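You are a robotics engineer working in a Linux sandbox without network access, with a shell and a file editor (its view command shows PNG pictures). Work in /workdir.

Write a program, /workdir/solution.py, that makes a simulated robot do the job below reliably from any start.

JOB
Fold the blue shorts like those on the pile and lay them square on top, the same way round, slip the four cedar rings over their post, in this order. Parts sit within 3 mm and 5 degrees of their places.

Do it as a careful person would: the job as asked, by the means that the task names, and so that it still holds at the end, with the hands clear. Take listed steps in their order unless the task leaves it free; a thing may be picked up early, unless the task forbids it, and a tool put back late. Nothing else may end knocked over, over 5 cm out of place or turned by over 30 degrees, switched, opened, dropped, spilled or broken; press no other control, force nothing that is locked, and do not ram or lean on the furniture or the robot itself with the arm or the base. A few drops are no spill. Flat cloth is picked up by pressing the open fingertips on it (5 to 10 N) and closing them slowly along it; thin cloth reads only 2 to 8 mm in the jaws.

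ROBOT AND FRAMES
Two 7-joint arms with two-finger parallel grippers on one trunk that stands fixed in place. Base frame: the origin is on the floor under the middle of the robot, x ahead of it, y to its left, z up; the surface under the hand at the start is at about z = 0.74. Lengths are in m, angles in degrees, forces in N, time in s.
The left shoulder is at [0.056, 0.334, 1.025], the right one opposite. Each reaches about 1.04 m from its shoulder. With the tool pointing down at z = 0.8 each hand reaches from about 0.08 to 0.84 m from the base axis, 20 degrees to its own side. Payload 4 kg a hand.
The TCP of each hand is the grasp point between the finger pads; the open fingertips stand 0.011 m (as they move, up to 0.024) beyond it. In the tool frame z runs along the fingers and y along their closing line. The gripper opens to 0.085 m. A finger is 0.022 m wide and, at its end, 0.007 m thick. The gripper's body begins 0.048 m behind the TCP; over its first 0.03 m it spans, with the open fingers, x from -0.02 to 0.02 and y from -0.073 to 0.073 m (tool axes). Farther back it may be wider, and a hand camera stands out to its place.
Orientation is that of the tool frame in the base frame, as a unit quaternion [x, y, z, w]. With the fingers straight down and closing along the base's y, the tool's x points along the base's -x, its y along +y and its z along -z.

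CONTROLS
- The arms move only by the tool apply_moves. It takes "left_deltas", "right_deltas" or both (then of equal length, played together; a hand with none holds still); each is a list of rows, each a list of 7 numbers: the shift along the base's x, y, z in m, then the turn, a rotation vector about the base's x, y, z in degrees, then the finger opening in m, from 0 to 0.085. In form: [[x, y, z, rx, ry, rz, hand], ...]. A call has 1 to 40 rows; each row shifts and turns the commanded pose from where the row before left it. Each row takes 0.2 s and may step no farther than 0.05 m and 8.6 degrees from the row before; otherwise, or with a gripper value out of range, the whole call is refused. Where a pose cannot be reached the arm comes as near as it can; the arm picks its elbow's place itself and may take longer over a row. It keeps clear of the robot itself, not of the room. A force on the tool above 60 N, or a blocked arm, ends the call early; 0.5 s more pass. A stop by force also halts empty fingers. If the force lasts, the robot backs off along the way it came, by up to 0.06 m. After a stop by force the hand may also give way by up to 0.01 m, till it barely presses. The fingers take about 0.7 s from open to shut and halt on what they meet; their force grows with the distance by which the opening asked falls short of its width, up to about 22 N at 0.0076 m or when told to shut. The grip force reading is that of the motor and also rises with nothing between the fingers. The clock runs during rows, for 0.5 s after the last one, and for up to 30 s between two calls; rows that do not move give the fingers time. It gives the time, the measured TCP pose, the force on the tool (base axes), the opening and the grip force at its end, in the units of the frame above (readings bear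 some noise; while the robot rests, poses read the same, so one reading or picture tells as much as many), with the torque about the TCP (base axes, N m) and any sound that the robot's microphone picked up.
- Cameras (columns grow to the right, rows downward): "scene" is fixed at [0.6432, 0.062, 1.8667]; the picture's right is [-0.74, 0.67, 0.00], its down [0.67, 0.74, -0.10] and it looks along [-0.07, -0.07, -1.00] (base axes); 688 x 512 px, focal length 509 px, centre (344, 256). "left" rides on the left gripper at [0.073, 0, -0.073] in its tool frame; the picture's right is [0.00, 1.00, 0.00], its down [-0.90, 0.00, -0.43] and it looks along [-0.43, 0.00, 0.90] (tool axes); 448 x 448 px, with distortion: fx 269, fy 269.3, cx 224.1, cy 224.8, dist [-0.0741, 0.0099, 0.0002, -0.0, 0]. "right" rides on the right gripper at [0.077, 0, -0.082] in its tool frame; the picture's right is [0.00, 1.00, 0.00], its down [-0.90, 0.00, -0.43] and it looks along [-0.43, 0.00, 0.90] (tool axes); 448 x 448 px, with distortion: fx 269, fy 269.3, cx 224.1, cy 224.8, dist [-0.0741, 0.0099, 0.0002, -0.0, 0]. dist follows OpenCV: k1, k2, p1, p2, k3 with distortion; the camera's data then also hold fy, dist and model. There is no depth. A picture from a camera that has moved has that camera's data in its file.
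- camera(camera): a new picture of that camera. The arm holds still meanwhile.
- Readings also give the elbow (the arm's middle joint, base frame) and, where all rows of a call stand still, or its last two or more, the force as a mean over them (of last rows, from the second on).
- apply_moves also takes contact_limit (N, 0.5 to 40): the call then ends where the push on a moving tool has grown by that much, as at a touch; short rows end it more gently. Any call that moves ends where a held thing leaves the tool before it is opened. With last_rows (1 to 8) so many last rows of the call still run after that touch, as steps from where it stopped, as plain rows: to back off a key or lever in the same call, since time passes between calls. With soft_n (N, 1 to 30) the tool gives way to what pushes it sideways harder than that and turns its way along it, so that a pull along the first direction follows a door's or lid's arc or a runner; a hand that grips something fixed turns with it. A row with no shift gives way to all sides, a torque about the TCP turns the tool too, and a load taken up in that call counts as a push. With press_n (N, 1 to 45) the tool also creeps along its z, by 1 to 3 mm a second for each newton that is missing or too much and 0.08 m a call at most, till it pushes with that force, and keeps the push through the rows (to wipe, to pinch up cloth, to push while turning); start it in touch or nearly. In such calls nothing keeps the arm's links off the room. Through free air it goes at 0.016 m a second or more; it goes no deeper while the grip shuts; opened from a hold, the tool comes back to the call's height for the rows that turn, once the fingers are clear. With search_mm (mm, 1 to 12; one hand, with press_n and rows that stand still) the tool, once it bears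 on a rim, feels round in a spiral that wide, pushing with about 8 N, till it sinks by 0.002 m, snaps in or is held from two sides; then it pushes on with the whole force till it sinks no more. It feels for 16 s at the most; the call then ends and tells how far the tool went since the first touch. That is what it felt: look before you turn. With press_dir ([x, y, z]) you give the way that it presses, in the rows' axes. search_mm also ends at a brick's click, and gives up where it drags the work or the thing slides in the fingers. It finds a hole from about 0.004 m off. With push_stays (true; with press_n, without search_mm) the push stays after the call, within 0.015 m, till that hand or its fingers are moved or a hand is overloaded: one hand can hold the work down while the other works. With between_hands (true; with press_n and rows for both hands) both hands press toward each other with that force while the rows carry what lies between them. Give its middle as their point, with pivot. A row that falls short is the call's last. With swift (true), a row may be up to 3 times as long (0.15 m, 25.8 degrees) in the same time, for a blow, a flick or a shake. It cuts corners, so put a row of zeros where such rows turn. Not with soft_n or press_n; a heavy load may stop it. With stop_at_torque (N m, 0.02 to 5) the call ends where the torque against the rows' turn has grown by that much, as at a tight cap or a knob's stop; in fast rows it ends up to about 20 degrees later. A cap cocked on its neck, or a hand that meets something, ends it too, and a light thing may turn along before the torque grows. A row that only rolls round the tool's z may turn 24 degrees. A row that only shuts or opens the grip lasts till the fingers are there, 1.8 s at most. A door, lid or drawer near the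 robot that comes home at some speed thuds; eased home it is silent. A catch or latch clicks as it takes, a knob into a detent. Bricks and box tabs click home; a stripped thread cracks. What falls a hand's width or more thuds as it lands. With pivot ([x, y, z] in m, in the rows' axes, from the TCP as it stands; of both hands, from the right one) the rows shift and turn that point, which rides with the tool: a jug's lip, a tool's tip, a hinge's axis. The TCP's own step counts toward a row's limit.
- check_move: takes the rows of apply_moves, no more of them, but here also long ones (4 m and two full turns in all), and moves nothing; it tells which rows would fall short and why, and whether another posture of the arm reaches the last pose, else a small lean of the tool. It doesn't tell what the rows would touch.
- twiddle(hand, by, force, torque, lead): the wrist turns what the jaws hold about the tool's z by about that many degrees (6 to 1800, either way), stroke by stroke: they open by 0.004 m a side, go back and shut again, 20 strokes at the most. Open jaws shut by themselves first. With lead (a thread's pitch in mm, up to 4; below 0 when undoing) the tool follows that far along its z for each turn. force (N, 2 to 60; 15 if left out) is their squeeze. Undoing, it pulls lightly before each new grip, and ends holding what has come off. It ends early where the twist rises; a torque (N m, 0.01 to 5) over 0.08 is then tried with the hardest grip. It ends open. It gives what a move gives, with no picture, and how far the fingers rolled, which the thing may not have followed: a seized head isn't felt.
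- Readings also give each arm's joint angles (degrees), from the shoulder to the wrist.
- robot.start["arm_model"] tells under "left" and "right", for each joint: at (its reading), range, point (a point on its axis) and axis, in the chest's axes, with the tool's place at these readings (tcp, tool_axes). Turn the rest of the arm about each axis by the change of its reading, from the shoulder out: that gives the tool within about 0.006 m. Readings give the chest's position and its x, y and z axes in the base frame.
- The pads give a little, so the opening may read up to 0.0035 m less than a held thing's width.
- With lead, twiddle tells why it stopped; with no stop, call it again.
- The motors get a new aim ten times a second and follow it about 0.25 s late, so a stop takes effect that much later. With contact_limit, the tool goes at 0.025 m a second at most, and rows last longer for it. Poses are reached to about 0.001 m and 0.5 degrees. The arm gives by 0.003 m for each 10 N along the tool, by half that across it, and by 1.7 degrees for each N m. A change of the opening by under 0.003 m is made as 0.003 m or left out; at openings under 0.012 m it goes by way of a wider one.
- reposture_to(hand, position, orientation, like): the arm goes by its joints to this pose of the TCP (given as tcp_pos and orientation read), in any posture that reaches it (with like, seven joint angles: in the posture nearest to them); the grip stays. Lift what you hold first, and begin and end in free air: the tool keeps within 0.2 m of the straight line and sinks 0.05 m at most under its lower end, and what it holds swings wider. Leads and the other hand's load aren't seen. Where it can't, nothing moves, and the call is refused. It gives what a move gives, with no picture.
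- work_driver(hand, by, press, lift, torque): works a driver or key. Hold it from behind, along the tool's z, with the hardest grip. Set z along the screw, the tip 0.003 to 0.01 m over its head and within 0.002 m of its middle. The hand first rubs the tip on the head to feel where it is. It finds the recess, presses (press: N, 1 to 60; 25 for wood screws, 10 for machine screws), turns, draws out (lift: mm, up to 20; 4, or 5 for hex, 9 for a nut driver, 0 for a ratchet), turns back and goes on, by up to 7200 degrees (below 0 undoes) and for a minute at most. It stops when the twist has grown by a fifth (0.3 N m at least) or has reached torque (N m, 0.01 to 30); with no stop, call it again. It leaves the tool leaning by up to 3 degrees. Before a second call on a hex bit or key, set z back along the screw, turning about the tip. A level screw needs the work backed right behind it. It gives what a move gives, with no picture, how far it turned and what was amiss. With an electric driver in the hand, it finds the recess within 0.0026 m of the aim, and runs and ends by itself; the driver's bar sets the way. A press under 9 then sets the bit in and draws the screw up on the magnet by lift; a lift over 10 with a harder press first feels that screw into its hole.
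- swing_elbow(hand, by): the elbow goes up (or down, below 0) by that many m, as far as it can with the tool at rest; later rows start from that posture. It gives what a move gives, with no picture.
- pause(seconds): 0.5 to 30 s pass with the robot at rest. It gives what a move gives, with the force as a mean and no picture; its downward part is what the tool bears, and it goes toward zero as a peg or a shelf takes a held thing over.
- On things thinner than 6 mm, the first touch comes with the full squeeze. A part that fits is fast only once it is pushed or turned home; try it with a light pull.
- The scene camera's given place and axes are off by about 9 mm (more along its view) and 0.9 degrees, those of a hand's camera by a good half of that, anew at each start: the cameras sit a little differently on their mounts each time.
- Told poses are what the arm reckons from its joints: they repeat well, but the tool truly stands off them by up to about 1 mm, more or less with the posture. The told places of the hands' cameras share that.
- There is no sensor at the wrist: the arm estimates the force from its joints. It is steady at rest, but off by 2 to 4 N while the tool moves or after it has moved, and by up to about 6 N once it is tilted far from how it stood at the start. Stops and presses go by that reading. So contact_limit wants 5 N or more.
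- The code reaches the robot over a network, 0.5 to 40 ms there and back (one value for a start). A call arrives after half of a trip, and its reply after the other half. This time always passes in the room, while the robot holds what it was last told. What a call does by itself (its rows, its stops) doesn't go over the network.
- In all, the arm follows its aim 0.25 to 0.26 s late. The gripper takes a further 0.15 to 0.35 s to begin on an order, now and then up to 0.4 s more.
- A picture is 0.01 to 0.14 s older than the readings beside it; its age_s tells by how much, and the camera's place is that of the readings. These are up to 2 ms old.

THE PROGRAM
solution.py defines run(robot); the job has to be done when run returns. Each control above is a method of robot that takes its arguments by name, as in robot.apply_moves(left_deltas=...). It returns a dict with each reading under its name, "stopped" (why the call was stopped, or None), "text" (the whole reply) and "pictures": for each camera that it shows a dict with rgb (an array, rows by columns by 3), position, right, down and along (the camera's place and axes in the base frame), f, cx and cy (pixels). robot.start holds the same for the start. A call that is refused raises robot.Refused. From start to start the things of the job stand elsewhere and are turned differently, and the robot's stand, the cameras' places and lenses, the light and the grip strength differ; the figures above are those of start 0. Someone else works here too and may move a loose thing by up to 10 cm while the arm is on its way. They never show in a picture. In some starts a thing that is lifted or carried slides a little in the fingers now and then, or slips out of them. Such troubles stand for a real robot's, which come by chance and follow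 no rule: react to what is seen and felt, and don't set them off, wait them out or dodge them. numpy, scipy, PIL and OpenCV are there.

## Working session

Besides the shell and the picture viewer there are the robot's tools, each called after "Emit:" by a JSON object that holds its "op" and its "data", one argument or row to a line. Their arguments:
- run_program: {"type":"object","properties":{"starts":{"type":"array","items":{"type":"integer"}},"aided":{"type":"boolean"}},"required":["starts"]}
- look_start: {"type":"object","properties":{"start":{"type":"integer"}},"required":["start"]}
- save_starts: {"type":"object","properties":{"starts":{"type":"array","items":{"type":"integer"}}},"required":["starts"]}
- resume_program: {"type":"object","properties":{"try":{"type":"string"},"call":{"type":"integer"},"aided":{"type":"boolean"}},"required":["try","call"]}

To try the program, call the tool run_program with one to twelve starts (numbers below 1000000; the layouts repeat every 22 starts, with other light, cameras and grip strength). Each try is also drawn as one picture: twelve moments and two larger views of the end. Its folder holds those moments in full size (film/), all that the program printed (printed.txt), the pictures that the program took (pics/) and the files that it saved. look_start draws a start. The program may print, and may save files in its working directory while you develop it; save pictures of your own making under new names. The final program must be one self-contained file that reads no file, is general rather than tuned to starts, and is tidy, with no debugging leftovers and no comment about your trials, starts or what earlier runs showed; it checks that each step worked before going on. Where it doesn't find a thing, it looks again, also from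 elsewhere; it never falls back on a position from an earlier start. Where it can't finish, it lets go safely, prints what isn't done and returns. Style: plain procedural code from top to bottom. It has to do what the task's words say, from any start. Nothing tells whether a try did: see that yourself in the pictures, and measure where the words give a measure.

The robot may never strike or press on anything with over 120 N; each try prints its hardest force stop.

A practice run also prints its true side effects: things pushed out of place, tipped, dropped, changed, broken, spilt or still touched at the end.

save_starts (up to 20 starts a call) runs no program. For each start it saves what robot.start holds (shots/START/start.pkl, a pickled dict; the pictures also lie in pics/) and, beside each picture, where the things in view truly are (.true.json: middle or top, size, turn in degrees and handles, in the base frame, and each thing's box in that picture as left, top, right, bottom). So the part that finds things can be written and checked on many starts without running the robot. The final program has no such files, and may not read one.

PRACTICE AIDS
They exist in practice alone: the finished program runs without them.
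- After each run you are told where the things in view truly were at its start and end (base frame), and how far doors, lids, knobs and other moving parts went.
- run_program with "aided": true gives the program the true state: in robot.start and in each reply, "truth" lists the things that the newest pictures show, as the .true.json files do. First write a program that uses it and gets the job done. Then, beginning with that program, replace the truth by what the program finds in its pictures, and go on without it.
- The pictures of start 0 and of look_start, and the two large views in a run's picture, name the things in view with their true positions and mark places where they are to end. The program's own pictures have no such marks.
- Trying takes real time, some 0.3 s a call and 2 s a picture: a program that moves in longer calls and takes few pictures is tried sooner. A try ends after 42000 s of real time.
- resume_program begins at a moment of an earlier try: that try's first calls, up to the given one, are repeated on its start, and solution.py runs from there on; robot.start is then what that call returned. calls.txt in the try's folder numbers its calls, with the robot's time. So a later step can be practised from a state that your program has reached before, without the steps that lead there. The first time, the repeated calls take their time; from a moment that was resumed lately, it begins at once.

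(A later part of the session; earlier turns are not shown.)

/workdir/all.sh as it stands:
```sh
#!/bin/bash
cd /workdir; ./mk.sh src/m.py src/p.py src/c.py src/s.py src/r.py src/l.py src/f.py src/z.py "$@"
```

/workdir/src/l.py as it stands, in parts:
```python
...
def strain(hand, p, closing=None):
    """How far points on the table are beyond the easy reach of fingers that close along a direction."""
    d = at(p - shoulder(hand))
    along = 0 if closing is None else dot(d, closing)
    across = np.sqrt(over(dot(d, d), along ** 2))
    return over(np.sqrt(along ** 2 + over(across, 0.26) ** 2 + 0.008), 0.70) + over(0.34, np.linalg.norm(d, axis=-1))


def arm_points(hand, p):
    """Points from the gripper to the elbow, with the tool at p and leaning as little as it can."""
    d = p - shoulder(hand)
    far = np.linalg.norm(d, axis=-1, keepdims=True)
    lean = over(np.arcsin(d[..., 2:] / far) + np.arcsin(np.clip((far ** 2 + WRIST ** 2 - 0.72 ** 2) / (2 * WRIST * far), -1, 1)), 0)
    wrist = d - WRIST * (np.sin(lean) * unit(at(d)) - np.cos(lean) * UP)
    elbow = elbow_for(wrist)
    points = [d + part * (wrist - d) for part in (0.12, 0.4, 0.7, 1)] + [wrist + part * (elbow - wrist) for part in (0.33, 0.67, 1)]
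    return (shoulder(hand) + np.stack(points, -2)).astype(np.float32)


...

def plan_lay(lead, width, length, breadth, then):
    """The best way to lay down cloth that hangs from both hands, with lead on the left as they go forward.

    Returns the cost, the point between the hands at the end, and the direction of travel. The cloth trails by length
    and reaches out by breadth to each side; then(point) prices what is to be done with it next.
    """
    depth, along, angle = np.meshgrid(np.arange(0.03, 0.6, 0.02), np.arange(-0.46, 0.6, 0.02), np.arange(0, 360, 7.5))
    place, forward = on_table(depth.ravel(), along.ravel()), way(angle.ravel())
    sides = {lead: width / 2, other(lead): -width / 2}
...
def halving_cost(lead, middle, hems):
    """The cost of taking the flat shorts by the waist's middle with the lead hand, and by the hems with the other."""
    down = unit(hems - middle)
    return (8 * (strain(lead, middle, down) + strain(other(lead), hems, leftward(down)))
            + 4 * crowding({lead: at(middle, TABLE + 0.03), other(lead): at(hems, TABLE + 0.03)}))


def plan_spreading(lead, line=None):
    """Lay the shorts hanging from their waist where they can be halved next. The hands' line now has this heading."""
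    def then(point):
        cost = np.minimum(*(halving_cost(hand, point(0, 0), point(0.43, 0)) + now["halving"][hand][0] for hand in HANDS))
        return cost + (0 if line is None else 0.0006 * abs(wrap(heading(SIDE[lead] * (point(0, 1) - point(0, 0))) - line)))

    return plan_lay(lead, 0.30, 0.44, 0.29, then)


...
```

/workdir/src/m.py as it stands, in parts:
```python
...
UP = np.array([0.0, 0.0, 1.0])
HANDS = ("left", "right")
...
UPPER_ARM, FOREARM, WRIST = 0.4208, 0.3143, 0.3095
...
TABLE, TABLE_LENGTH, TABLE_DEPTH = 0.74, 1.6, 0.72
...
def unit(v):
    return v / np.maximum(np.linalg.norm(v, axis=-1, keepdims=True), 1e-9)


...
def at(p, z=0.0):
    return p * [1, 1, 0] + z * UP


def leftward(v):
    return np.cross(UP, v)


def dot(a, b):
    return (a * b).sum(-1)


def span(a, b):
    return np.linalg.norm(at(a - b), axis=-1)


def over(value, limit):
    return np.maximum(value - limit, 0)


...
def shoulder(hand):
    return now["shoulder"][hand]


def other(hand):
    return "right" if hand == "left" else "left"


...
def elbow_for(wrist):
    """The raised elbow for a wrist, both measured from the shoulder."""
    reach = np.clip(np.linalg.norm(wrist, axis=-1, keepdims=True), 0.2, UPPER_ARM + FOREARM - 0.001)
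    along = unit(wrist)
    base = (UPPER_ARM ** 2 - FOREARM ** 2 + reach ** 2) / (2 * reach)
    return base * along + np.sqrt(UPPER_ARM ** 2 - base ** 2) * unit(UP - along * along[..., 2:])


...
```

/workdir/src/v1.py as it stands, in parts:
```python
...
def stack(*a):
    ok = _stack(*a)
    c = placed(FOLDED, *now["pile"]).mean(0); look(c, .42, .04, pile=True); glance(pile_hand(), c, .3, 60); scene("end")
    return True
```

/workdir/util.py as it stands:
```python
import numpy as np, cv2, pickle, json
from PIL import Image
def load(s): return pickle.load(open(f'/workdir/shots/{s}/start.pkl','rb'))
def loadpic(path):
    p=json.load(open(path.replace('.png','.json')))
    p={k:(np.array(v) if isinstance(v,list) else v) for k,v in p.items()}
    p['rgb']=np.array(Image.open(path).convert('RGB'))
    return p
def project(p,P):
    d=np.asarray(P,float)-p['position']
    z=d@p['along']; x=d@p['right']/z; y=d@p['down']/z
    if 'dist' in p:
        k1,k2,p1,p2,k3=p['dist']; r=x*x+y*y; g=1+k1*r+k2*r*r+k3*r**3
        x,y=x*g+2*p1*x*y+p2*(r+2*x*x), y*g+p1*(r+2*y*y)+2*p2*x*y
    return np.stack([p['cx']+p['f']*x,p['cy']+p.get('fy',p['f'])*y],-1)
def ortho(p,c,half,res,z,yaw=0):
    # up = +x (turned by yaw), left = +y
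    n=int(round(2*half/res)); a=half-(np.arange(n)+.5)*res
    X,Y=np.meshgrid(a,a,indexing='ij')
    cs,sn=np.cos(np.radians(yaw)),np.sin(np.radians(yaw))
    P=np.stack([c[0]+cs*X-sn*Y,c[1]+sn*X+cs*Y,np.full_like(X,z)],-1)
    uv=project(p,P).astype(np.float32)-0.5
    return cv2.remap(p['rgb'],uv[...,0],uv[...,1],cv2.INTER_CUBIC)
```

```bash
cd /workdir && cat src/p.py src/c.py src/s.py
```

```text
# ---------------------------------------------------------------- pictures

def photo(hand):
    now["looked"] = hand
    return dict(now["robot"].camera(camera=hand)["pictures"][hand], camera=hand, gap=gap(hand))


def glance(hand, target, height, roll=0, above=15):
    """A picture of a point from as nearly overhead as the arm can, with the point so far above the picture's middle."""
    toward = way(outward(hand, target))
    for slant in np.radians(np.arange(0, 66, 3)):
        eye = target + height * (UP - np.tan(slant) * toward)
        rotation = turn(target - eye, -roll) * frame(target - eye, toward) * turn([0, 1, 0], 25.6 - above)
        p = eye - rotation.apply([0.075, 0, -0.078])
        if slack(hand, p, rotation) > 0.005:
            break
    rise(hand)
    rest(other(hand))
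    travel(hand, p, rotation)
    return photo(hand)


def mounted(picture, mount=None):
    """The camera's true place and axes (rows: right, down, along), given its mounting error."""
    mount = now["mount"][picture["camera"]] if mount is None else mount
    axes = np.array([picture["right"], picture["down"], picture["along"]])
    return picture["position"] + mount[:3] @ axes, Rotation.from_rotvec(mount[3:]).as_matrix() @ axes


def colours(picture, points, fingers=True):
    """The picture's colours at a grid of points in the room, and where it shows them."""
    eye, axes = mounted(picture)
    ray = (points - eye) @ axes.T
    seen = ray[..., 2] > 0.55 * np.linalg.norm(ray, axis=-1)
    x, y = (np.where(seen, ray[..., k] / np.maximum(ray[..., 2], 1e-6), 0) for k in (0, 1))
    k1, k2, p1, p2, k3 = picture.get("dist", np.zeros(5))
    r = x * x + y * y
    gain = 1 + k1 * r + k2 * r ** 2 + k3 * r ** 3
    column = picture["cx"] + picture["f"] * (x * gain + 2 * p1 * x * y + p2 * (r + 2 * x * x))
    row = picture["cy"] + picture.get("fy", picture["f"]) * (y * gain + p1 * (r + 2 * y * y) + 2 * p2 * x * y)
    height, width = picture["rgb"].shape[:2]
    seen &= (column > 2) & (column < width - 2) & (row > 2) & (row < height - 2)
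    if fingers and picture["camera"] in HANDS:
        between = abs(column - picture["cx"]) < 52
        seen &= row < (np.where(between, 355, 245) if picture["gap"] > 0.08 else 215)
    rgb = cv2.remap(np.asarray(picture["rgb"], np.float32), (column - 0.5).astype(np.float32),
                    (row - 0.5).astype(np.float32), cv2.INTER_CUBIC)
    return np.maximum(rgb, 0), seen


def grid(centre, half, cell):
    """A level square of points; rows run along x and columns along y."""
    steps = np.arange(-half, half, cell)
    return centre + np.stack(np.broadcast_arrays(steps[:, None], steps[None, :], 0.0), -1)


def tint(rgb, weights):
    return rgb @ np.float32(weights) / (rgb.sum(-1) + 20)


def blue(rgb):
    return tint(cv2.GaussianBlur(rgb, (0, 0), 0.7), [-1, 0, 1]) > 0.075


def disk(radius, cell):
    size = 2 * int(round(radius / cell)) + 1
    return cv2.getStructuringElement(cv2.MORPH_ELLIPSE, (size, size))


def opened(mask, radius, cell):
    return cv2.morphologyEx(mask.astype(np.uint8), cv2.MORPH_OPEN, disk(radius, cell)) > 0


def closed(mask, radius, cell):
    return cv2.morphologyEx(mask.astype(np.uint8), cv2.MORPH_CLOSE, disk(radius, cell)) > 0


def blobs(mask, least):
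    """The connected parts of a mask with at least so many cells, the largest first."""
    count, labels, stats, _ = cv2.connectedComponentsWithStats(mask.astype(np.uint8))
    return [labels == k for k in sorted(range(1, count), key=lambda k: -stats[k, 4]) if stats[k, 4] >= least]


# ---------------------------------------------------------------- seeing rings and post

def round_edge(picture, rough, radius, fingers=True):
    """Fit the outline of a level wooden disk, as thick as a ring, near a rough centre. None if it does not fit."""
    eye, _ = mounted(picture)
    rays = way(np.arange(0, 360, 6))
    centre, grown = np.array(rough, float), 0.0
    for width in (0.009, 0.004):
        slant = at(centre - eye) / (eye[2] - centre[2]) * RING_THICKNESS / 2
        offsets = np.linspace(-width, width, 41)
        reach = radius + grown + abs(rays @ slant)
        rgb, seen = colours(picture, centre + (reach[:, None] + offsets)[..., None] * rays[:, None], fingers)
        warm = cv2.GaussianBlur(rgb @ np.float32([2, -1, -1]), (9, 1), 0)
        drop = warm[:, :-4] - warm[:, 4:]
        good = seen.all(1) & (drop.max(1) > 0.3 * np.median(drop.max(1)))
        if good.sum() < 36:
            return None
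        found, design = offsets[2:-2][drop.argmax(1)][good], np.c_[rays[good, :2], np.ones(good.sum())]
        fit = least_squares(lambda v: design @ v - found, np.zeros(3), loss="cauchy", f_scale=0.0005)
        centre += at(fit.x)
        grown += fit.x[2]
    return centre if np.median(abs(fit.fun)) < 0.0012 and abs(grown) < 0.2 * radius else None


def wooden_things(picture, centre, half):
    """The loose rings and the posts that a picture shows on the table around a point."""
    points = grid(at(centre, TABLE + RING_THICKNESS / 2), half, CELL)
    rgb, seen = colours(picture, points)
    seen &= off_table(points, -0.01) == 0
    if not seen.any():
        return {"ring": [], "post": []}
    rgb = cv2.GaussianBlur(rgb, (0, 0), 1)
    warm, red = tint(rgb, [1, 0, -1]), tint(rgb, [1, -2, 1])
    wood = seen & (warm > np.percentile(warm[seen], 70) + 0.07) & (warm > 0.08)
    posts = [round_edge(picture, points[blob].mean(0), POST_RADIUS)
             for blob in blobs(opened(closed(wood, 0.006, CELL), 0.03, CELL), 1)]
    rings = [round_edge(picture, points[blob].mean(0), RING_RADIUS)
             for blob in blobs(opened(closed(wood & (red > 0.08), 0.012, CELL), 0.012, CELL), 1)]
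    posts = [p for p in posts if p is not None]
    return {"ring": [r for r in rings if r is not None and all(span(r, p) > 0.058 for p in posts)], "post": posts}


def groups(points, within):
    """Indices of the points that lie together, the largest group first."""
    found = []
    for k, p in enumerate(points):
        near = [g for g in found if span(p, np.mean([points[j] for j in g], 0)) < within]
        near[0].append(k) if near else found.append([k])
    return sorted(found, key=len, reverse=True)


def calibrate(hand, target):
    """Look at a ring in several ways, and find the mounting error with which all sightings fall on one spot."""
    sightings = []
    for height, roll, above in ((0.42, -40, -10), (0.26, -75, 10), (0.26, 0, 30), (0.26, 0, -12), (0.26, 75, 10), (0.42, 40, 25)):
        picture = glance(hand, target, height, roll, above)
        eye, axes = mounted(picture)
        for found in wooden_things(picture, target, 0.3).values():
            sightings += [(picture, axes @ (p - eye)) for p in found]

    def spots(mount):
        rays = [(eye, ray @ axes) for picture, ray in sightings for eye, axes in [mounted(picture, mount)]]
        return np.array([eye + ray * (TABLE + RING_THICKNESS / 2 - eye[2]) / ray[2] for eye, ray in rays])

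    def misses(mount):
        points = spots(mount)[:, :2]
        apart = [(points[g] - np.average(points[g], 0, weights[g] ** 2)) * weights[g, None] for g in same]
        return np.concatenate([np.concatenate(apart).ravel(), mount / [0.005, 0.005, 0.015, 0.008, 0.008, 0.008]])

    weights = np.array([1 / (0.0002 + 0.002 * ray @ ray) for _, ray in sightings])
    same = [g for g in groups(spots(now["mount"][hand]), 0.035) if len(g) > 1]
    if not same or len(same[0]) < 4:
        return False
    rough = least_squares(misses, np.zeros(6), loss="soft_l1", x_scale=0.005).x
    now["mount"][hand] = least_squares(misses, rough, loss="cauchy", f_scale=2, x_scale=0.005).x
    return True


# ---------------------------------------------------------------- seeing the cloth

def sample(view, name, points):
    cells = np.atleast_2d((points[..., :2] - view["points"][0, 0, :2]) / CELL).astype(np.float32)
    return cv2.remap(view[name].astype(np.float32), cells[..., 1], cells[..., 0], cv2.INTER_LINEAR,
                     borderMode=cv2.BORDER_REPLICATE).reshape(points.shape[:-1])


def evenly(points, step):
    """Evenly spaced points round a closed line."""
    points = np.vstack([points, points[:1]])
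    run = np.r_[0, np.cumsum(np.linalg.norm(np.diff(points, axis=0), axis=1))]
    return np.stack([np.interp(np.arange(0, run[-1], step), run, column) for column in points.T], 1)


def read_cloth(points, rgb, part):
    """What later steps want to know of a piece of cloth; its edge runs anticlockwise."""
    contour = max(cv2.findContours(part.astype(np.uint8), cv2.RETR_EXTERNAL, cv2.CHAIN_APPROX_NONE)[0], key=len)
    mask = cv2.fillPoly(np.zeros(part.shape, np.uint8), [contour], 1)
    edge = gaussian_filter1d(points[contour[:, 0, 1], contour[:, 0, 0]], 1, axis=0, mode="wrap")
    edge = edge if np.cross(edge, np.roll(edge, -1, 0))[:, 2].sum() > 0 else edge[::-1]
    distance = cv2.distanceTransform(1 - mask, cv2.DIST_L2, 5) - cv2.distanceTransform(mask, cv2.DIST_L2, 5)
    return dict(points=points, rgb=rgb, mask=mask, edge=evenly(edge, CELL), middle=points[mask > 0].mean(0),
                area=mask.sum() * CELL ** 2, distance=cv2.GaussianBlur(distance, (0, 0), 1) * CELL,
                shade=np.log(cv2.GaussianBlur(rgb.sum(-1), (0, 0), 0.5) + 20))


def look(centre, height=0.55, thickness=0.005, pile=False):
    """The cloth near a point, pieced together from as many pictures as it needs. The pile is left out unless asked for."""
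    points = grid(at(centre, TABLE + thickness), 0.6, CELL)
    rgb, known, cloth = np.zeros(points.shape, np.float32), np.zeros(points.shape[:2], bool), np.zeros(points.shape[:2], bool)
    target = centre
    for attempt in range(5):
        picture = glance(nearest(target), at(target, TABLE), height)
        colour, seen = colours(picture, points)
        fresh = seen & ~known
        found = blue(colour) & blue(colours(picture, at(points, TABLE + 0.002))[0]) & (off_table(points, -0.03) == 0)
        if not pile:
            eye, _ = mounted(picture)
            behind = points + (eye - points) * (PILE_HEIGHT - thickness) / (eye[2] - TABLE - thickness)
            found &= (on_pile(points, 0.012) == 0) & (on_pile(behind, 0.012) == 0)
        rgb[fresh], cloth[fresh], known = colour[fresh], found[fresh], known | seen
        parts = blobs(opened(cloth, 0.004, CELL), 0.008 / CELL ** 2)
        if not parts:
            return None
        part = min(parts, key=lambda part: span(points[part], centre).min()) if pile else parts[0]
        unseen = blobs((cv2.dilate(part.astype(np.uint8), disk(0.006, CELL)) > 0) & ~known, 20)
        if not unseen:
            break
        target = points[unseen[0]].mean(0)
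    return read_cloth(points, rgb, part)


def placed(shape, origin, ahead):
    return origin + shape[:, :1] * ahead - shape[:, 1:] * leftward(ahead)


def fit_shape(view, shape, headings):
    """Where an outline fits the cloth best: its origin, its direction, and how far the two edges lie apart at most."""
    rim = evenly(shape, 0.004)

    def misfit(pose):
        return np.hypot(sample(view, "distance", placed(rim, at(pose), way(pose[2]))), 0.003).sum()

    fits = []
    for angle in headings:
        pose = at(view["middle"] - placed(rim, 0, way(angle)).mean(0), angle)
        simplex = pose + np.vstack([np.zeros(3), np.diag([0.015, 0.015, 8])])
        fits.append(minimize(misfit, pose, method="Nelder-Mead", options=dict(initial_simplex=simplex, xatol=0.02, fatol=1e-4)))
    pose = min(fits, key=lambda fit: fit.fun).x
    origin, ahead = at(pose, TABLE), way(pose[2])
    apart = span(view["edge"][::3, None], placed(rim, origin, ahead))
    return origin, ahead, max(apart.min(0).max(), apart.min(1).max())


def bends(edge, reach):
    """How sharply the edge turns at each point: above zero at corners, below in notches."""
    n = int(reach / CELL)
    before, after = edge - np.roll(edge, n, 0), np.roll(edge, -n, 0) - edge
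    return np.degrees(np.arctan2(np.cross(before, after)[:, 2], dot(before, after)))


def inwards(edge):
    return unit(leftward(np.roll(edge, -12, 0) - np.roll(edge, 12, 0)))


def corners(view):
    """Points a little inside each corner of the cloth."""
    edge = view["edge"]
    sharp = gaussian_filter1d(bends(edge, 0.025), 2, mode="wrap")
    peaks = (sharp > 35) & (sharp >= np.max([np.roll(sharp, k) for k in range(-15, 16)], 0)) & (on_pile(edge, 0.03) == 0)
    return (edge + 0.024 * inwards(edge))[peaks]


def leave(view, start, direction):
    """Where a line from a point on the cloth leaves it."""
    line = start + np.arange(0, 0.6, 0.001)[:, None] * direction
    return line[np.argmax(sample(view, "distance", line) > 0)]


def stitching(view, points, across):
    """How much each point looks like part of a thin dark line, with cloth equally bright on both sides."""
    middle = sample(view, "shade", points)
    a, b = (sample(view, "shade", points + side * 0.005 * across) for side in (1, -1))
    return np.clip((np.minimum(a, b) - middle - 0.25 * abs(a - b)) / 0.05, -0.3, 1)


def find_band(view):
    """The indices of the longest stretch of the edge that has the waistband's seam behind it."""
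    edge, depths = view["edge"], np.arange(0.03, 0.062, 0.001)
    inward = inwards(edge)[:, None]
    gain = stitching(view, gaussian_filter1d(edge, 4, axis=0, mode="wrap")[:, None] + depths[:, None] * inward, inward)
    gain -= 0.35 + (abs(bends(edge, 0.025)) > 35)[:, None]
    rows = np.arange(len(depths))
    source = np.clip(rows + np.array([[0], [-1], [1]]), 0, len(depths) - 1)
    total, begun, best = np.zeros(len(depths)), np.zeros(len(depths), int), (15, 0, 0)
    for k in range(len(edge) + len(edge) // 3):
        options = total[source] - np.array([[0], [0.25], [0.25]])
        begun = np.where(options.max(0) > 0, begun[source[options.argmax(0), rows]], k)
        total = np.maximum(options.max(0), 0) + gain[k % len(edge)]
        best = max(best, (total.max(), begun[total.argmax()], k))
    return np.arange(best[1], best[2])


def find_waist(view):
    """The waist's middle, the way of the middle seam from there, and the edge from the middle to each end. Or None."""
    edge, band = view["edge"], find_band(view)
    if len(band) == 0:
        return None
    near = np.arange(band[0] - 25, band[-1] + 25) % len(edge)
    inward = heading(gaussian_filter1d(inwards(edge), 8, axis=0, mode="wrap")[near])
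    angles = np.arange(-24, 24.1, 1.5)
    scores = np.array([stitching(view, edge[near, None] + np.arange(0.05, 0.17, CELL)[:, None] * down, leftward(down)).mean(1)
                       for down in way(inward + angles[:, None])[:, :, None]])
    if scores.max() < 0.45:
        return None
    angle, k = np.unravel_index(scores.argmax(), scores.shape)
    down, halves = way(inward[k] + angles[angle]), []
    for sense in (1, -1):
        run = edge[(near[k] + sense * np.arange(int(0.6 * WAIST / CELL))) % len(edge)]
        along = unit(run[45] - run[0])
        halves.append(run[:((run - run[0]) @ (along - 1.2 * sense * leftward(along)) + 1e-3).argmax() + 1][:int(0.52 * WAIST / CELL)])
    return edge[near[k]], down, halves


def find_legs(view, middle, down):
    """The inner corners of both hems, left and right of the middle seam, if the legs lie flat. Or None."""
    edge = view["edge"]
    along, across = (edge - middle) @ down, (edge - middle) @ leftward(down)
    crotch = np.argmin(along + 2 * abs(across) + (along < 0.2))
    if along[crotch] > LENGTH - 0.03 or abs(across[crotch]) > 0.07:
        return None
    found = []
    for side in (1, -1):
        run = (crotch + side * np.arange(130)) % len(edge)
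        corner = run[np.argmax(along[run] - side * across[run])]
        hem = unit(edge[(corner + side * 50) % len(edge)] - edge[corner])
        if not LENGTH - 0.05 < along[corner] < LENGTH + 0.03 or hem @ leftward(down) * side < 0.8:
            return None
        found.append(edge[corner])
    apart = found[0] - found[1]
    return found if apart @ leftward(down) < 0.14 and abs(apart @ down) < 0.035 else None


# ---------------------------------------------------------------- the table and what is on it

def brightening(pictures, normal, offsets, along):
    """How strongly the pictures turn to bright wood across a line, for each offset along its normal."""
    points = TABLE * UP + offsets[:, None, None] * normal + along[:, None] * leftward(normal)
    total = np.zeros(len(offsets))
    for picture in pictures:
        rgb, seen = colours(picture, points)
        wood = np.clip(25 * tint(rgb, [1, 0, -1]), -1, 1.5) + np.log(rgb.sum(-1) + 30)
        seen &= (rgb.max(-1) > 45) & ~blue(rgb)
        total[2:-2] += (np.clip(wood[4:] - wood[:-4], -0.6, 0.6) * (seen[4:] & seen[:-4])).sum(1)
    return gaussian_filter1d(total, 1)


def find_table(pictures):
    """The middle of the table's front edge and the direction into the table."""
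    offsets, angles = np.arange(0.3, 0.65, 0.004), np.arange(-70, 70.1, 1.0)
    scores = np.array([brightening(pictures, way(a), offsets, np.arange(-0.7, 0.7, 0.02)) for a in angles])
    best = np.unravel_index(scores.argmax(), scores.shape)
    ahead, front = way(angles[best[0]]), offsets[best[1]]
    middles, depths = np.arange(-0.45, 0.45, 0.004), front + np.arange(0.02, TABLE_DEPTH, 0.02)
    right = brightening(pictures, leftward(ahead), middles - TABLE_LENGTH / 2, -depths)
    left = brightening(pictures, -leftward(ahead), -middles[::-1] - TABLE_LENGTH / 2, depths)[::-1]
    return at(front * ahead + middles[(left + right).argmax()] * leftward(ahead), TABLE), ahead


def on_table(depth, along):
    """The point so far into the table and so far to the left of its middle."""
    front, ahead = now["table"]
    return front + np.multiply.outer(depth, ahead) + np.multiply.outer(along, leftward(ahead))


def off_table(points, margin):
    """How far points lie outside the table top, shrunk by a margin."""
    front, ahead = now["table"]
    depth, along = dot(points - front, ahead), dot(points - front, leftward(ahead))
    return over(abs(depth - TABLE_DEPTH / 2), TABLE_DEPTH / 2 - margin) + over(abs(along), TABLE_LENGTH / 2 - margin)


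def on_pile(points, margin):
    return depth_in(points, *now["pile"], (-margin, FOLDED_LENGTH + margin), (-FOLDED_WIDTH - margin, margin))


def scan(depth=0.21, shift=0.0):
    """Pictures along the whole table."""
    pictures = []
    for along in (0.57, 0.19, -0.19, -0.57):
        target = on_table(depth, along + shift)
        hand = nearest(target)
        pictures.append(glance(hand, target, 0.52, np.clip(wrap(heading(now["table"][1]) - outward(hand, target)), -60, 60)))
    return pictures


def list_things(pictures):
    """The loose rings and the post in the pictures, each at the place given by the nearest of them."""
    things = []
    found = [wooden_things(picture, on_table(TABLE_DEPTH / 2, 0), 0.85) for picture in pictures]
    for kind in ("post", "ring"):
        seen = sorted(((span(p, picture["position"]), k, p) for k, picture in enumerate(pictures) for p in found[k][kind]),
                      key=lambda s: s[:2])
        for group in groups([s[2] for s in seen], 0.036):
            place = seen[group[0]][2]
            if all(span(place, t["place"]) > 0.07 for t in things if t["kind"] == "post"):
                things.append({"kind": kind, "place": place})
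    return things


def every(kind):
    return [thing for thing in now["things"] if thing["kind"] == kind]


def find_things(pictures):
    """Find the post and the rings that are not yet on it, looking again from elsewhere while some are missing."""
    for depth, shift in ((0.21, 0), (0.42, -0.1), (0.12, 0.15), (None, None)):
        now["things"] = list_things(pictures)
        if len(every("post")) == 1 and len(every("ring")) >= 4 - now["threaded"]:
            return True
        if depth:
            pictures += scan(depth, shift)
    return False


def find_blue(pictures):
    """The middles of the blue things on the table, the largest first."""
    points = grid(on_table(TABLE_DEPTH / 2, 0) + 0.015 * UP, 0.9, 0.006)
    votes = np.zeros(points.shape[:2])
    for picture in pictures:
        rgb, seen = colours(picture, points)
        votes += seen * np.where(blue(rgb), 1, -1.1)
    return [points[part].mean(0) for part in blobs(opened((votes > 0) & (off_table(points, 0) == 0), 0.03, 0.006), 300)]


def survey():
    """Find the table, the rings, the post, the pile and the shorts, and calibrate both hands' cameras."""
    pictures = [dict(picture, camera=name, gap=OPEN) for name, picture in now["robot"].start["pictures"].items()]
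    now.update(table=find_table(pictures), threaded=0)
    views = scan()
    now["table"] = find_table(pictures + views)
    if not find_things(views):
        return False
    for hand in HANDS[::-1]:
        rings = sorted(every("ring"), key=lambda ring: abs(span(ring["place"], shoulder(hand)) - 0.55))
        if not any(calibrate(hand, ring["place"]) for ring in rings):
            return False
    now["table"] = find_table(pictures + views)
    find_things(views)
    places = find_blue(views)[:2]
    if len(places) < 2:
        places = find_blue(scan(0.4, 0.1))[:2]
    views = [view for view in (look(place, 0.45, PILE_HEIGHT - 0.004, pile=True) for place in places) if view]
    if len(views) < 2:
        return False
    fits = [fit_shape(view, FOLDED, range(0, 360, 45)) for view in views]
    k = np.argmin([fit[2] for fit in fits])
    now.update(pile=fits[k][:2], shorts=views[1 - k]["edge"])
    return fits[k][2] < 0.03
```

```bash
cd /workdir && cat src/r.py src/z.py src/d.py src/v1.py && cat world.py
```

```text
# ---------------------------------------------------------------- moving rings and post

def stretch(hand, a, b):
    """How hard it is for a hand to carry a thing between two places without tipping it; over 0.1 it may not manage."""
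    a, b = span(a, shoulder(hand)), span(b, shoulder(hand))
    far = np.maximum(a, b)
    return 0.2 * over(far, 0.6) + 3 * (over(far, 0.92) + over(abs(a - b), 0.36) + over(0.35, np.minimum(a, b)))


def free_spot(thing, allowed):
    """The hand and the allowed spot that suit best for putting a thing aside."""
    spots = on_table(np.arange(0.07, 0.56, 0.02)[:, None], np.arange(-0.66, 0.67, 0.02)).reshape(-1, 3)
    free = allowed(spots) & (on_pile(spots, 0.07) == 0)
    for neighbour in now["things"]:
        if neighbour is not thing:
            free &= span(spots, neighbour["place"]) > (0.085 if neighbour["kind"] == thing["kind"] else 0.12)
    cost = 10 * ~free + 0.1 * span(spots, thing["place"]) + off_table(spots, 0.12)
    cost += 0.7 * np.minimum(*(stretch(hand, spots, now["home"]) for hand in HANDS))
    costs = np.array([cost + stretch(hand, spots, thing["place"]) for hand in HANDS])
    hand, k = np.unravel_index(costs.argmin(), costs.shape)
    return HANDS[hand], at(spots[k], thing["place"][2])


def leaning_out(hand, p, lean):
    return turn(way(outward(hand, p) - 90), lean) * upright(outward(hand, p))


def peek(place, rotation):
    """Where the tool, so turned, shows its camera a place just beyond the fingers."""
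    sight, camera = rotation.apply([[-0.1, 0, 1], [0.075, 0, -0.078]])
    return place - camera + sight * (TABLE + HOVER + camera[2] - place[2]) / sight[2]


def spot(picture, thing):
    """Where a picture shows a thing now, or None."""
    others = [t["place"] for t in every(thing["kind"]) if t is not thing]
    found = [p for p in wooden_things(picture, thing["place"], 0.25)[thing["kind"]] if all(span(p, o) > 0.025 for o in others)]
    return min(found, key=lambda p: span(p, thing["place"]), default=None)


def pick_up(hand, thing, goal):
    """Grip a ring or the post's pin, leaning enough to reach the goal as well."""
    ring = thing["kind"] == "ring"
    rest(other(hand))
    for twist in (0, 0, 0, 45, -45, 80):
        place = thing["place"]
        lean = max(lean_of(level(hand, at(p, TABLE + z), way(outward(hand, p) + 90))) for p in (place, goal) for z in (0.02, 0.12))
        rotation = level(hand, at(place, TABLE + 0.02), way(outward(hand, place) + 90 + ring * twist), lean)
        travel(hand, peek(place, rotation), rotation)
        found = spot(photo(hand), thing)
        close = found is not None and span(found, place) < 0.025
        found = spot(glance(hand, place, 0.45), thing) if found is None else found
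        if found is None:
            return False
        thing["place"] = found
        if not close:
            continue
        width = 2 * RING_RADIUS if ring else 0.011
        grip = found - rotation.apply(UP) * (tip_length(width) - 0.010)
        grip[2] = TABLE + (0.002 if ring else 0.052) - tip_offset(rotation, width)[2]
        go(hand, at(grip, grip[2] + 0.07), rotation, 0.065)
        if (not ring or go(hand, grip + 0.02 * UP)) and go(hand, grip, contact_limit=10):
            go(hand, opening=max(width - 0.012, 0))
            if abs(gap(hand) - width) < 0.006:
                return True
            go(hand, opening=0.065)
        rise(hand)
    return False


def swing_to(hand, goal, rotation, height):
    """Carry a thing round the shoulder at a height of the TCP, turning only about the vertical."""
    start, first = position(hand), orientation(hand)
    swing = wrap(outward(hand, goal) - outward(hand, start))
    roll = wrap(yaw_of(rotation) - yaw_of(first))
    points = []
    for part in np.linspace(0, 1, 2 + int(abs(swing) / 15)):
        radius = (1 - part) * span(start, shoulder(hand)) + part * span(goal, shoulder(hand))
        p = at(shoulder(hand) + radius * way(outward(hand, start) + part * swing), height)
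        points.append((p, turn(UP, part * roll) * first))
    return move({hand: points + [(goal, rotation)]}) and gap(hand) > now["opening"][hand] + 0.005


def put_down(hand, thing, hold, goal):
    """Set a thing on the table; hold leads from the thing to the TCP. It is carried low unless something tall lies on the way."""
    roll = turn(UP, wrap(outward(hand, goal) - yaw_of(orientation(hand))))
    end = goal + roll.apply(hold)
    line = np.linspace(position(hand), end, 30)
    clear = 0.11 if thing["kind"] == "ring" else 0.055
    tall = np.vstack([now["shorts"], placed(evenly(FOLDED, 0.02), *now["pile"])] + [t["place"] for t in every("post") if t is not thing])
    lift = 0.11 if span(line[:, None], tall).min() < clear else 0.03
    done = swing_to(hand, end + 0.012 * UP, roll * orientation(hand), max(end[2] + lift, position(hand)[2]))
    if done:
        go(hand, end - 0.001 * UP, contact_limit=7)
        thing["place"] = goal
    go(hand, opening=0.065)
    rise(hand)
    return done


def shift(hand, thing, goal):
    """Move a thing across the table. If it is missed or lost, find everything again."""
    if pick_up(hand, thing, goal):
        if thing["kind"] == "post" and not now["parked"]:
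            now.update(home=thing["place"], parked=True)
        if put_down(hand, thing, position(hand) - thing["place"], goal):
            return True
    find_things([])
    return False


def in_the_way(points):
    """Whether points lie where the shorts will be spread, folded and carried."""
    front, ahead = now["table"]
    side = leftward(ahead) * np.sign((now["shorts"].mean(0) - now["pile"][0]) @ leftward(ahead))
    edge, along = dot(placed(FOLDED, *now["pile"]) - front, side).max(), dot(points - front, side)
    return (along > edge - 0.18) & (along < min(edge + 0.82, TABLE_LENGTH / 2 - 0.25)) | (on_pile(points, 0.1) > 0)


def make_room():
    """Put the post and the rings aside."""
    now.update(home=every("post")[0]["place"], parked=False)
    for attempt in range(12):
        crowd = [thing for thing in now["things"] if in_the_way(thing["place"])]
        if not crowd:
            return True
        hand, goal = free_spot(crowd[0], lambda spots: ~in_the_way(spots))
        shift(hand, crowd[0], goal)
    return False


def return_post():
    """Put the post back where it stood."""
    for attempt in range(5):
        if not every("post"):
            return False
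        post = every("post")[0]
        hand = min(HANDS, key=lambda hand: stretch(hand, post["place"], now["home"]))
        if not now["parked"] or span(post["place"], now["home"]) < 0.015:
            return True
        if shift(hand, post, now["home"]):
            found = spot(glance(hand, now["home"], 0.3), post)
            if found is None:
                find_things([])
            else:
                post["place"] = found
    return False


def thread(hand, ring, post):
    """Slip one ring over the post."""
    if not pick_up(hand, ring, post["place"]):
        return False
    hold = position(hand) - ring["place"]
    for attempt in range(5):
        roll = turn(UP, wrap(outward(hand, post["place"]) - yaw_of(orientation(hand))))
        rotation, hold = roll * orientation(hand), roll.apply(hold)
        if not swing_to(hand, peek(post["place"], rotation), rotation, TABLE + HOVER):
            rise(hand)
            return False
        picture = photo(hand)
        found, expected = spot(picture, post), post["place"]
        if found is None:
            break
        post["place"] = found
        if span(found, expected) > 0.02:
            continue
        centre = round_edge(picture, position(hand) - hold, RING_RADIUS, fingers=False)
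        hold = hold if centre is None else position(hand) - centre
        seat = TABLE + max((now["threaded"] + 1.7) * RING_THICKNESS, 0.04)
        if go(hand, at(found, TABLE + POST_HEIGHT + 0.016) + hold, rotation):
            go(hand, at(found, seat) + hold, contact_limit=7)
        if gap(hand) < 0.035:
            rise(hand)
            return False
        if (position(hand) - hold)[2] < TABLE + POST_HEIGHT - 0.006:
            go(hand, opening=0.065)
            rise(hand)
            now["things"] = [thing for thing in now["things"] if thing is not ring]
            travel(hand, peek(found, rotation), rotation)
            picture = photo(hand)
            after = spot(picture, post)
            done = after is not None and span(after, found) < 0.015 and spot(picture, {"kind": "ring", "place": found}) is None
            now["threaded"] += done
            return done
    put_down(hand, ring, hold, ring["place"])
    return False


def thread_rings():
    """Slip all rings over the post; one that no hand can take there directly is first brought nearer."""
    for attempt in range(16):
        if not every("ring"):
            now["things"] = list_things(scan())
            now["threaded"] = min(now["threaded"], 4 - len(every("ring")))
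        if not every("ring") or not every("post"):
            break
        post = every("post")[0]
        now["home"] = post["place"]
        ring = min(every("ring"), key=lambda ring: span(ring["place"], post["place"]))
        hand = min(HANDS, key=lambda hand: stretch(hand, ring["place"], post["place"]))
        if stretch(hand, ring["place"], post["place"]) > 0.1:
            hand, goal = free_spot(ring, lambda spots: np.minimum(*(stretch(h, spots, post["place"]) for h in HANDS)) < 0.07)
            shift(hand, ring, goal)
        elif not thread(hand, ring, post):
            now["threaded"] = 4 - len(every("ring")) if find_things([]) else now["threaded"]
    return now["threaded"] == 4


# ---------------------------------------------------------------- the job

def run(robot):
    begin(robot)
    if not survey():
        print("Not done: the shorts, the pile, the post or the rings were not found; nothing was moved.")
    else:
        make_room()
        if not fold_shorts():
            print("Not done: the shorts do not lie folded on the pile.")
        if not return_post():
            print("Not done: the post is not back in its place.")
        if not thread_rings():
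            print("Not done: not all four rings are on the post.")
    for hand in HANDS:
        rise(hand)
    for hand in HANDS:
        rest(hand)


# ---------------------------------------------------------------- dev
import time, os, pickle, traceback
T0 = time.time()
def fmt(x):
    if isinstance(x, (np.ndarray, float, np.floating)): return np.round(np.asarray(x, float), 3).tolist()
    if isinstance(x, (tuple, list)): return [fmt(y) for y in x]
    if isinstance(x, dict): return '<view>' if 'mask' in x else '<pic>' if 'rgb' in x else {k: fmt(v) for k, v in x.items()}
    if isinstance(x, Rotation): return 'R'
    return x
def log(*a):
    with open("log.txt", "a") as f: print(*[fmt(x) for x in a], file=f)
def note(tag, *hands):
    r = now["reading"]
    extra = [l for l in r['text'].split('\n') if l and not l.startswith(('stops so far', 'left_', 'right_', 'chest', 'time_s')) and 'allow a turn' not in l]
    log(f"   {tag} t={r['time_s']} real={time.time()-T0:.0f}", *[f"{h[0]}:{np.round(r[h+'_tcp_pos'],3).tolist()} lean{lean_of(orientation(h)):.0f} F{r[h+'_force']} g{r[h+'_finger_gap']}" for h in hands], extra or '')
_move, _travel = move, travel
def move(ways, **k):
    ok = _move(ways, **k); note('move' if ok else 'MOVE!', *ways); return ok
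def travel(hand, p, rotation):
    ok = _travel(hand, p, rotation)
    if not ok: note('TRAVEL!', hand); log('   wanted', p)
    return ok
def photo(hand):
    r = now["robot"].camera(camera=hand); now["looked"] = hand; now["n"] = now.get("n", 0) + 1
    p = dict(r["pictures"][hand], camera=hand, gap=gap(hand))
    for t in r.get("truth") or []:
        if t["name"] == "blue shorts": now["true"] = t
    pickle.dump(dict(pic=p, truth=r.get("truth"), mount=now["mount"][hand], t=r["time_s"]), open(f"s{now['n']:03d}.pkl", "wb"))
    return p
def scene(tag):
    r = now["robot"].camera(camera="scene"); now["n"] = now.get("n", 0) + 1
    pickle.dump(dict(pic=dict(r["pictures"]["scene"], camera="scene"), truth=r.get("truth"), t=r["time_s"]), open(f"s{now['n']:03d}_{tag}.pkl", "wb"))
_look = look
def look(*a, **k):
    v = _look(*a, **k); now["v"] = now.get("v", 0) + 1
    log("VIEW", now["v"], "pic", now["n"], v and v["area"], {k: now.get("true", {}).get(k) for k in ("own_corners", "neck", "top_z", "lies_open")})
    if v: np.savez_compressed(f"v{now['v']:02d}.npz", origin=v["points"][0, 0], rgb=np.clip(v["rgb"], 0, 255).astype(np.uint8), mask=v["mask"])
    return v
def traced(name, args=True, result=True):
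    f = globals()[name]
    def g(*a, **k):
        if args: log(">", name, f"real={time.time()-T0:.0f}", *(a if args is True else args(*a)))
        r = f(*a, **k)
        if result: log("<", name, r if result is True else result(r))
        return r
    globals()[name] = g
for n in ("calibrate", "shift", "thread", "lay", "halve", "stack", "fold_across", "open_out", "drag", "make_room", "return_post", "thread_rings"): traced(n)
for n in ("fit_shape", "find_legs", "find_table", "list_things", "plan_halving", "plan_spreading", "grip", "spot", "fold_shorts"): traced(n, False)
traced("find_waist", False, lambda r: r and (r[0], r[1], [len(h) * CELL for h in r[2]]))
traced("spread", lambda *a: (), False)
_survey = survey
def survey():
    ok = _survey(); log("SURVEY", ok, now["mount"], now.get("pile")); pickle.dump({k: now.get(k) for k in ("table", "pile", "mount", "things")}, open("world.pkl", "wb")); return ok
_carry = carry
def carry(ways):
    ok = _carry(ways)
    if len(ways) == 1: scene("carry")
    return ok
START = int(os.getcwd().split("start")[-1].split("_")[0])
STEPS = 8
FOLD_BITE, FOLD_TILT, HANG_TILT, END_TILT = [(.04, 12, 10, 50), (.05, 10, 10, 50), (.04, 20, 55, 55), (.03, 15, 0, 45)][{0:0,1:1,2:2,3:3,6:0,8:1,9:2,11:3,14:0,15:1,17:2,20:3}.get(START % 22, 0)]
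_stack = stack
def stack(*a):
    ok = _stack(*a)
    c = placed(FOLDED, *now["pile"]).mean(0); look(c, .42, .04, pile=True); glance(pile_hand(), c, .3, 60); scene("end")
    return True
# a drawn stand-in world, for dry runs of the whole program
import sys,os,pickle,json,glob,importlib.util,time,numpy as np,cv2
from scipy.spatial.transform import Rotation as Rot
from fake import Fake,module,truth0
from util import loadpic,ortho
TAB={0:(0,.43),1:(0,.46),2:(44,.56),3:(-45,.516),4:(0,.416),6:(0,.42),7:(44,.52),8:(0,.42),9:(0,.46),10:(-45,.504),11:(0,.42),13:(45,.568),14:(45,.5),15:(0,.42),16:(0,.42),17:(0,.42),19:(0,.42),20:(-45,.516),21:(0,.42)}
PILES=pickle.load(open('/workdir/piles.pkl','rb'))
def sprite(run,k,origin,hd,flip=False):
    p=loadpic(sorted(glob.glob(f'/workdir/runs/{run}/pics/*scene.png'))[k]); im=ortho(p,origin,.6,.002,.745,hd); f=im.astype(float)
    m=((f[...,2]-f[...,0])/(f.sum(-1)+20)>.08).astype(np.uint8); n,l,st,_=cv2.connectedComponentsWithStats(cv2.morphologyEx(m,cv2.MORPH_OPEN,np.ones((7,7)))); m=l==1+st[1:,4].argmax() if k>1 else l==l[300,300]
    return (im[:,::-1],m[:,::-1]) if flip else (im,m)
SPR={'heap':sprite('015_start11',1,(.687,-.011),0),'open':sprite('015_start231',3,(.53,0),180),'flat':sprite('015_start11',5,(.745,-.12),-90)}
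class World(Fake):
    def __init__(s,st,m):
        super().__init__(st); s.m=m; T=truth0(st); a,d=TAB[st]; s.A=m.way(a); s.L=m.leftward(s.A); heap=m.at(np.array([t for t in T if t['name']=='blue shorts'][0]['centre']))
        s.O=s.A*d+s.L*(heap@s.L); s.cloth=('heap',heap,s.A); s.pile=(m.at(np.r_[PILES[st][0][:2],0]),m.way(PILES[st][1])); s.rings=[]
        for t in T:
            if t['name']=='ring post': s.post=m.at(np.array(t['centre']),.7475)
            if t['name']=='cedar ring' and all(m.span(np.array(t['centre']),r)>.01 for r in s.rings): s.rings.append(m.at(np.array(t['centre']),.7475))
        for u,v in ((.06,-.3),(.07,.5),(.45,.3),(.06,-.55)):
            p=m.at(s.O+s.A*u+s.L*v,.7475)
            if len(s.rings)<4 and all(m.span(p,r)>.1 for r in s.rings+[s.post]): s.rings.append(p)
        s.held={}; s.warn={}; s.op={'left':.085,'right':.085}; s.pics=0
        s.mount={h:np.random.RandomState(st+k).randn(6)*[.003,.003,.012,.006,.006,.006] for k,h in enumerate(m.HANDS)}
        u,v=np.meshgrid(np.arange(448)+.5,np.arange(448)+.5); p=s.start['pictures']['left']; s.rays={}
        for h in m.HANDS:
            p=s.start['pictures'][h]; K=np.array([[p['f'],0,p['cx']],[0,p['fy'],p['cy']],[0,0,1]]); xy=cv2.undistortPoints(np.dstack([u,v]).reshape(-1,1,2),K,np.array(p['dist'])).reshape(448,448,2); s.rays[h]=np.dstack([xy,np.ones((448,448))])
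    def pose(s,h): return np.array(s.r[h+'_tcp_pos']),Rot.from_quat(s.r[h+'_orientation'])
    def flag(s,kind,v):
        who=[f.function for f in __import__('inspect').stack(0) if f.function in ('open_out','spread','halve','fold_across','stack','shift','thread','calibrate','look','scan','drag')][-1:]
        k=(kind,*who); s.warn[k]=round(max(s.warn.get(k,0),float(v)),3)
        if kind!='j7': s.m.log('WARN',k,float(v),*[(s.pose(h)[0],round(s.m.lean_of(s.pose(h)[1])),round(s.m.yaw_of(s.pose(h)[1]))) for h in s.m.HANDS])
    def check(s):
        m=s.m; pts={}
        for h in m.HANDS:
            p,R=s.pose(h); sl=m.slack(h,p,R); z=R.apply(m.UP)
            if sl<-.008: s.flag('reach',-sl)
            low=.74-(p[2]-m.hangs_below(R,s.op[h]))
            if low>.006 and m.depth_in(p,s.O,s.A,(0,.72),(-.8,.8)): s.flag('low',low)
            if (p-s.O)@s.A>.65: s.flag('wall',(p-s.O)@s.A)
            if abs(m.posture(h,p,R)[6])>165: s.flag('j7',abs(m.posture(h,p,R)[6]))
            w=p-.3095*z; e=m.shoulder(h)+m.elbow_for(w-m.shoulder(h)); pts[h]=np.vstack([np.linspace(p-.03*z,w,6),np.linspace(w,e,5)])
        d=np.linalg.norm(pts['left'][:,None]-pts['right'],axis=-1).min()
        if d<.15: s.flag('close',.15-d)
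    def apply_moves(s,left_deltas=None,right_deltas=None,**kw):
        m=s.m; D={h:d for h,d in (('left',left_deltas),('right',right_deltas)) if d}; assert len({len(d) for d in D.values()})==1 and len(list(D.values())[0])<=40
        for k in range(len(list(D.values())[0])):
            t=s.r['time_s']; Fake.apply_moves(s,**{h+'_deltas':[d[k]] for h,d in D.items()}); s.r['time_s']=t+.2
            for h,d in D.items():
                p,R=s.pose(h); g=s.op[h]=d[k][6]
                if h in s.held:
                    o,off,w=s.held[h]
                    if o is not None: o[:]=p+R.apply(off)
                    if g>w+.003: del s.held[h]
                else:
                    for o,w,z in [(r,.042,0) for r in s.rings]+[(s.post,.011,.055)]:
                        if g<w and np.linalg.norm(o+z*m.UP-p)<.03: s.held[h]=(o,R.inv().apply(o-p),w)
                    if g<.006 and h not in s.held: s.held[h]=(None,0,.006)
                s.r[h+'_finger_gap']=s.held[h][2] if h in s.held else g
            s.check()
        s.r['time_s']=round(s.r['time_s']+.5,1); return s.r
    def reposture_to(s,**k):
        r=Fake.reposture_to(s,**k); s.check(); return r
    def camera(s,camera):
        m=s.m; pic=dict(s.start['pictures'][camera]); s.pics+=1
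        if camera!='scene':
            p,R=s.pose(camera); ax=R.apply([[0,1,0],[-.9018,0,-.432],[-.432,0,.9018]]); pic.update(position=p+R.apply([.075,0,-.078]),right=ax[0],down=ax[1],along=ax[2])
            eye,ax=m.mounted(dict(pic,camera=camera),s.mount[camera]); ray=(s.rays[camera]@ax).astype(np.float32); ray[...,2]=np.minimum(ray[...,2],-.01)
            hit=lambda z: eye+ray*((z-eye[2])/ray[...,2:]); im=np.zeros((448,448,3),np.uint8)+np.uint8([110,112,115]); P=hit(.74)
            im[m.depth_in(P,s.O,s.A,(0,.72),(-.8,.8))>0]=(215,205,185)
            def poly(shape,o,a,zs):
                if eye[2]<.8: return
                for z in zs:
                    Q=m.at(m.placed(m.evenly(shape,.01),m.at(o),a),z); c=(Q-eye)@ax.T
                    if c[:,2].min()<.03 or abs(c[:,:2]/c[:,2:]).max()>2: continue
                    uv=cv2.projectPoints(c,np.zeros(3),np.zeros(3),np.array([[pic['f'],0,pic['cx']],[0,pic['fy'],pic['cy']],[0,0,1]]),np.array(pic['dist']))[0]-.5
                    cv2.fillPoly(im,[np.round(uv*16).astype(np.int32)],col,cv2.LINE_AA,4)
            col=(75,100,160); poly(m.FOLDED,*s.pile,(.74,.755,.77)); kind,o,a=s.cloth
            if kind in SPR:
                P=hit(.745); mx,my=(300-((P-o)@m.leftward(a))/.002-.5).astype(np.float32),(300-((P-o)@a)/.002-.5).astype(np.float32)
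                k=cv2.remap(SPR[kind][1].astype(np.uint8),mx,my,cv2.INTER_NEAREST)>0; im[k]=cv2.remap(np.ascontiguousarray(SPR[kind][0]),mx,my,cv2.INTER_LINEAR)[k]
            elif kind!='none': poly(getattr(m,kind),o,a,(.74,.748))
            circ=m.way(np.arange(0,360,10))[:,:2]; col=(205,150,80); poly(circ*.042,s.post,s.A,s.post[2]+np.linspace(-.0075,.0075,4))
            for r in s.rings: col=(160,70,50); poly(circ*.021,r,s.A,r[2]+np.linspace(-.0075,.0075,4))
            pic['rgb']=cv2.GaussianBlur(im,(0,0),.5)
        return {**s.r,'pictures':{camera:pic},'truth':None}
if __name__=='__main__':
  for st in map(int,sys.argv[1:]):
    d=f'/tmp/x_start{st}'; os.system(f'rm -rf {d}'); os.makedirs(d); os.chdir(d); m=module(); w=World(st,m); t=time.time(); out=[]
    def wrap(name,after):
        f=getattr(m,name)
        def g(*a):
            r=f(*a); after(*a); return r
        setattr(m,name,g)
    def laid(lead,plan,width,lengths):
        c,p,f=plan; p=m.at(p); kind='HALVED' if min(lengths.values())<.3 else {'heap':'open'}.get(w.cloth[0],'flat')
        w.cloth=(kind,p+f*.01+m.leftward(f)*.23,-m.leftward(f)) if kind=='HALVED' else (kind,p,f)
        out.append(f"{kind}:{lead[0]} c{c:.2f} u{(p-w.O)@w.A:.2f} v{(p-w.O)@w.L:.2f} h{m.wrap(m.heading(f)-m.heading(w.A)):.0f}")
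    wrap('lay',laid); wrap('fold_across',lambda v,o,a:setattr(w,'cloth',('FOLDED',o+a*.265,a))); wrap('stack',lambda *a:setattr(w,'cloth',('none',0,0)))
    wrap('drag',lambda p,g:(out.append('drag'),setattr(w,'cloth',(w.cloth[0],w.cloth[1]+m.at(g-p),w.cloth[2]))))
    m.run(w)
    print(st,*out,sep=' | '); print('   ',w.warn,'rings',[round(float(m.span(r,w.post))*1000,1) for r in w.rings],'pile',np.round(m.span(m.now['pile'][0],w.pile[0]),4),f"t={w.r['time_s']} pics={w.pics} cpu={time.time()-t:.0f}",flush=True)
```

```bash
cd /workdir && python - <<'E'
import re
s=open('src/l.py').read()
old=s[s.index('def arm_points'):s.index('def plan_lay')]
new='''def arm_points(hand, p, closing=None):
    """Points from the gripper to the elbow, with the tool at p, closing level and leaning as little as it can."""
    d = p - shoulder(hand)
    aside = 0 * d if closing is None else dot(d, closing)[..., None] * closing
    far = np.linalg.norm(d - aside, axis=-1, keepdims=True)
    short = (dot(d, d)[..., None] + WRIST ** 2 - 0.72 ** 2) / (2 * WRIST * far)
    lean = np.clip(np.arcsin(np.clip(d[..., 2:] / far, -1, 1)) + np.arcsin(np.clip(short, -1, 1)), 0, 1.6)
    wrist = d - WRIST * (np.sin(lean) * unit(at(d - aside)) - np.cos(lean) * UP)
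    elbow = elbow_for(wrist)
    points = [d + part * (wrist - d) for part in (0.12, 0.4, 0.7, 1)] + [wrist + part * (elbow - wrist) for part in (0.33, 0.67, 1)]
    return (shoulder(hand) + np.stack(points, -2)).astype(np.float32)


def crowding(places, closings=None):
    """How much too close the arms come with the hands at these places."""
    left, right = (arm_points(hand, places[hand], closings and closings[hand]) for hand in HANDS)
    apart = np.linalg.norm(left[..., :, None, :] - right[..., None, :, :], axis=-1).min((-1, -2))
    return over(0.19, apart) + over(places["right"][..., 1], places["left"][..., 1])


'''
s=s.replace(old,new)
old=s[s.index('    down = unit(hems - middle)'):s.index('def plan_spreading')]
new='''    down = unit(hems - middle)
    places = {lead: at(middle, TABLE + 0.03), other(lead): at(hems, TABLE + 0.03)}
    closings = {lead: down, other(lead): leftward(down)}
    return 4 * crowding(places, closings) + sum(8 * strain(hand, places[hand], closings[hand])
                                                + 0.4 * over(span(places[hand], shoulder(hand)), 0.72) for hand in HANDS)


'''
s=s.replace(old,new)
open('src/l.py','w').write(s)
E
./all.sh src/d.py src/v1.py; time python world.py 11 0 2 3
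```

```text
11 | open:r c0.31 u0.15 v0.31 h142 | flat:l c0.28 u0.40 v-0.06 h-60 | HALVED:r c0.08 u0.06 v0.03 h172
    {('j7', 'scan'): 168.471, ('reach', 'spread'): 0.035, ('reach', 'fold_across'): 0.018} rings [0.9, 1.0, 0.8, 1.4] pile 0.0001 t=370.6 pics=57 cpu=16
Not done: the shorts do not lie folded on the pile.
0 | open:l c0.30 u0.41 v-0.04 h-60 | flat:r c0.26 u0.17 v0.16 h112 | flat:r c0.24 u0.17 v0.16 h112 | flat:r c0.24 u0.17 v0.16 h112 | flat:r c0.24 u0.17 v0.16 h112 | flat:r c0.24 u0.17 v0.16 h112 | flat:r c0.24 u0.17 v0.16 h112 | flat:r c0.24 u0.17 v0.16 h112
    {('j7', 'scan'): 174.277, ('j7', 'calibrate'): 180.0, ('reach', 'open_out'): 0.03, ('close', 'spread'): 0.052, ('reach', 'thread'): 0.019} rings [1.3, 1.5, 2.6, 2.2] pile 0.0001 t=448.6 pics=56 cpu=23
2 | open:r c1.18 u0.17 v0.20 h106 | flat:l c1.03 u0.19 v-0.16 h-82 | HALVED:r c0.08 u0.15 v0.04 h144
    {('close', 'open_out'): 0.016, ('close', 'spread'): 0.046, ('reach', 'fold_across'): 0.027} rings [0.5, 1.2, 1.4, 1.8] pile 0.0001 t=329.9 pics=55 cpu=14
3 | open:r c0.38 u0.31 v-0.10 h-83 | flat:l c0.37 u0.23 v0.34 h105 | HALVED:l c0.05 u0.33 v0.08 h30
    {('j7', 'calibrate'): 180.0, ('reach', 'open_out'): 0.019, ('close', 'spread'): 0.006, ('reach', 'spread'): 0.035, ('reach', 'fold_across'): 0.02, ('j7', 'stack'): 171.647, ('reach', 'stack'): 0.023, ('reach', 'thread'): 0.014} rings [2.3, 0.3, 2.1, 1.8] pile 0.0003 t=374.5 pics=57 cpu=14
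real	1m7.706s
user	1m7.153s
sys	0m1.808s
```

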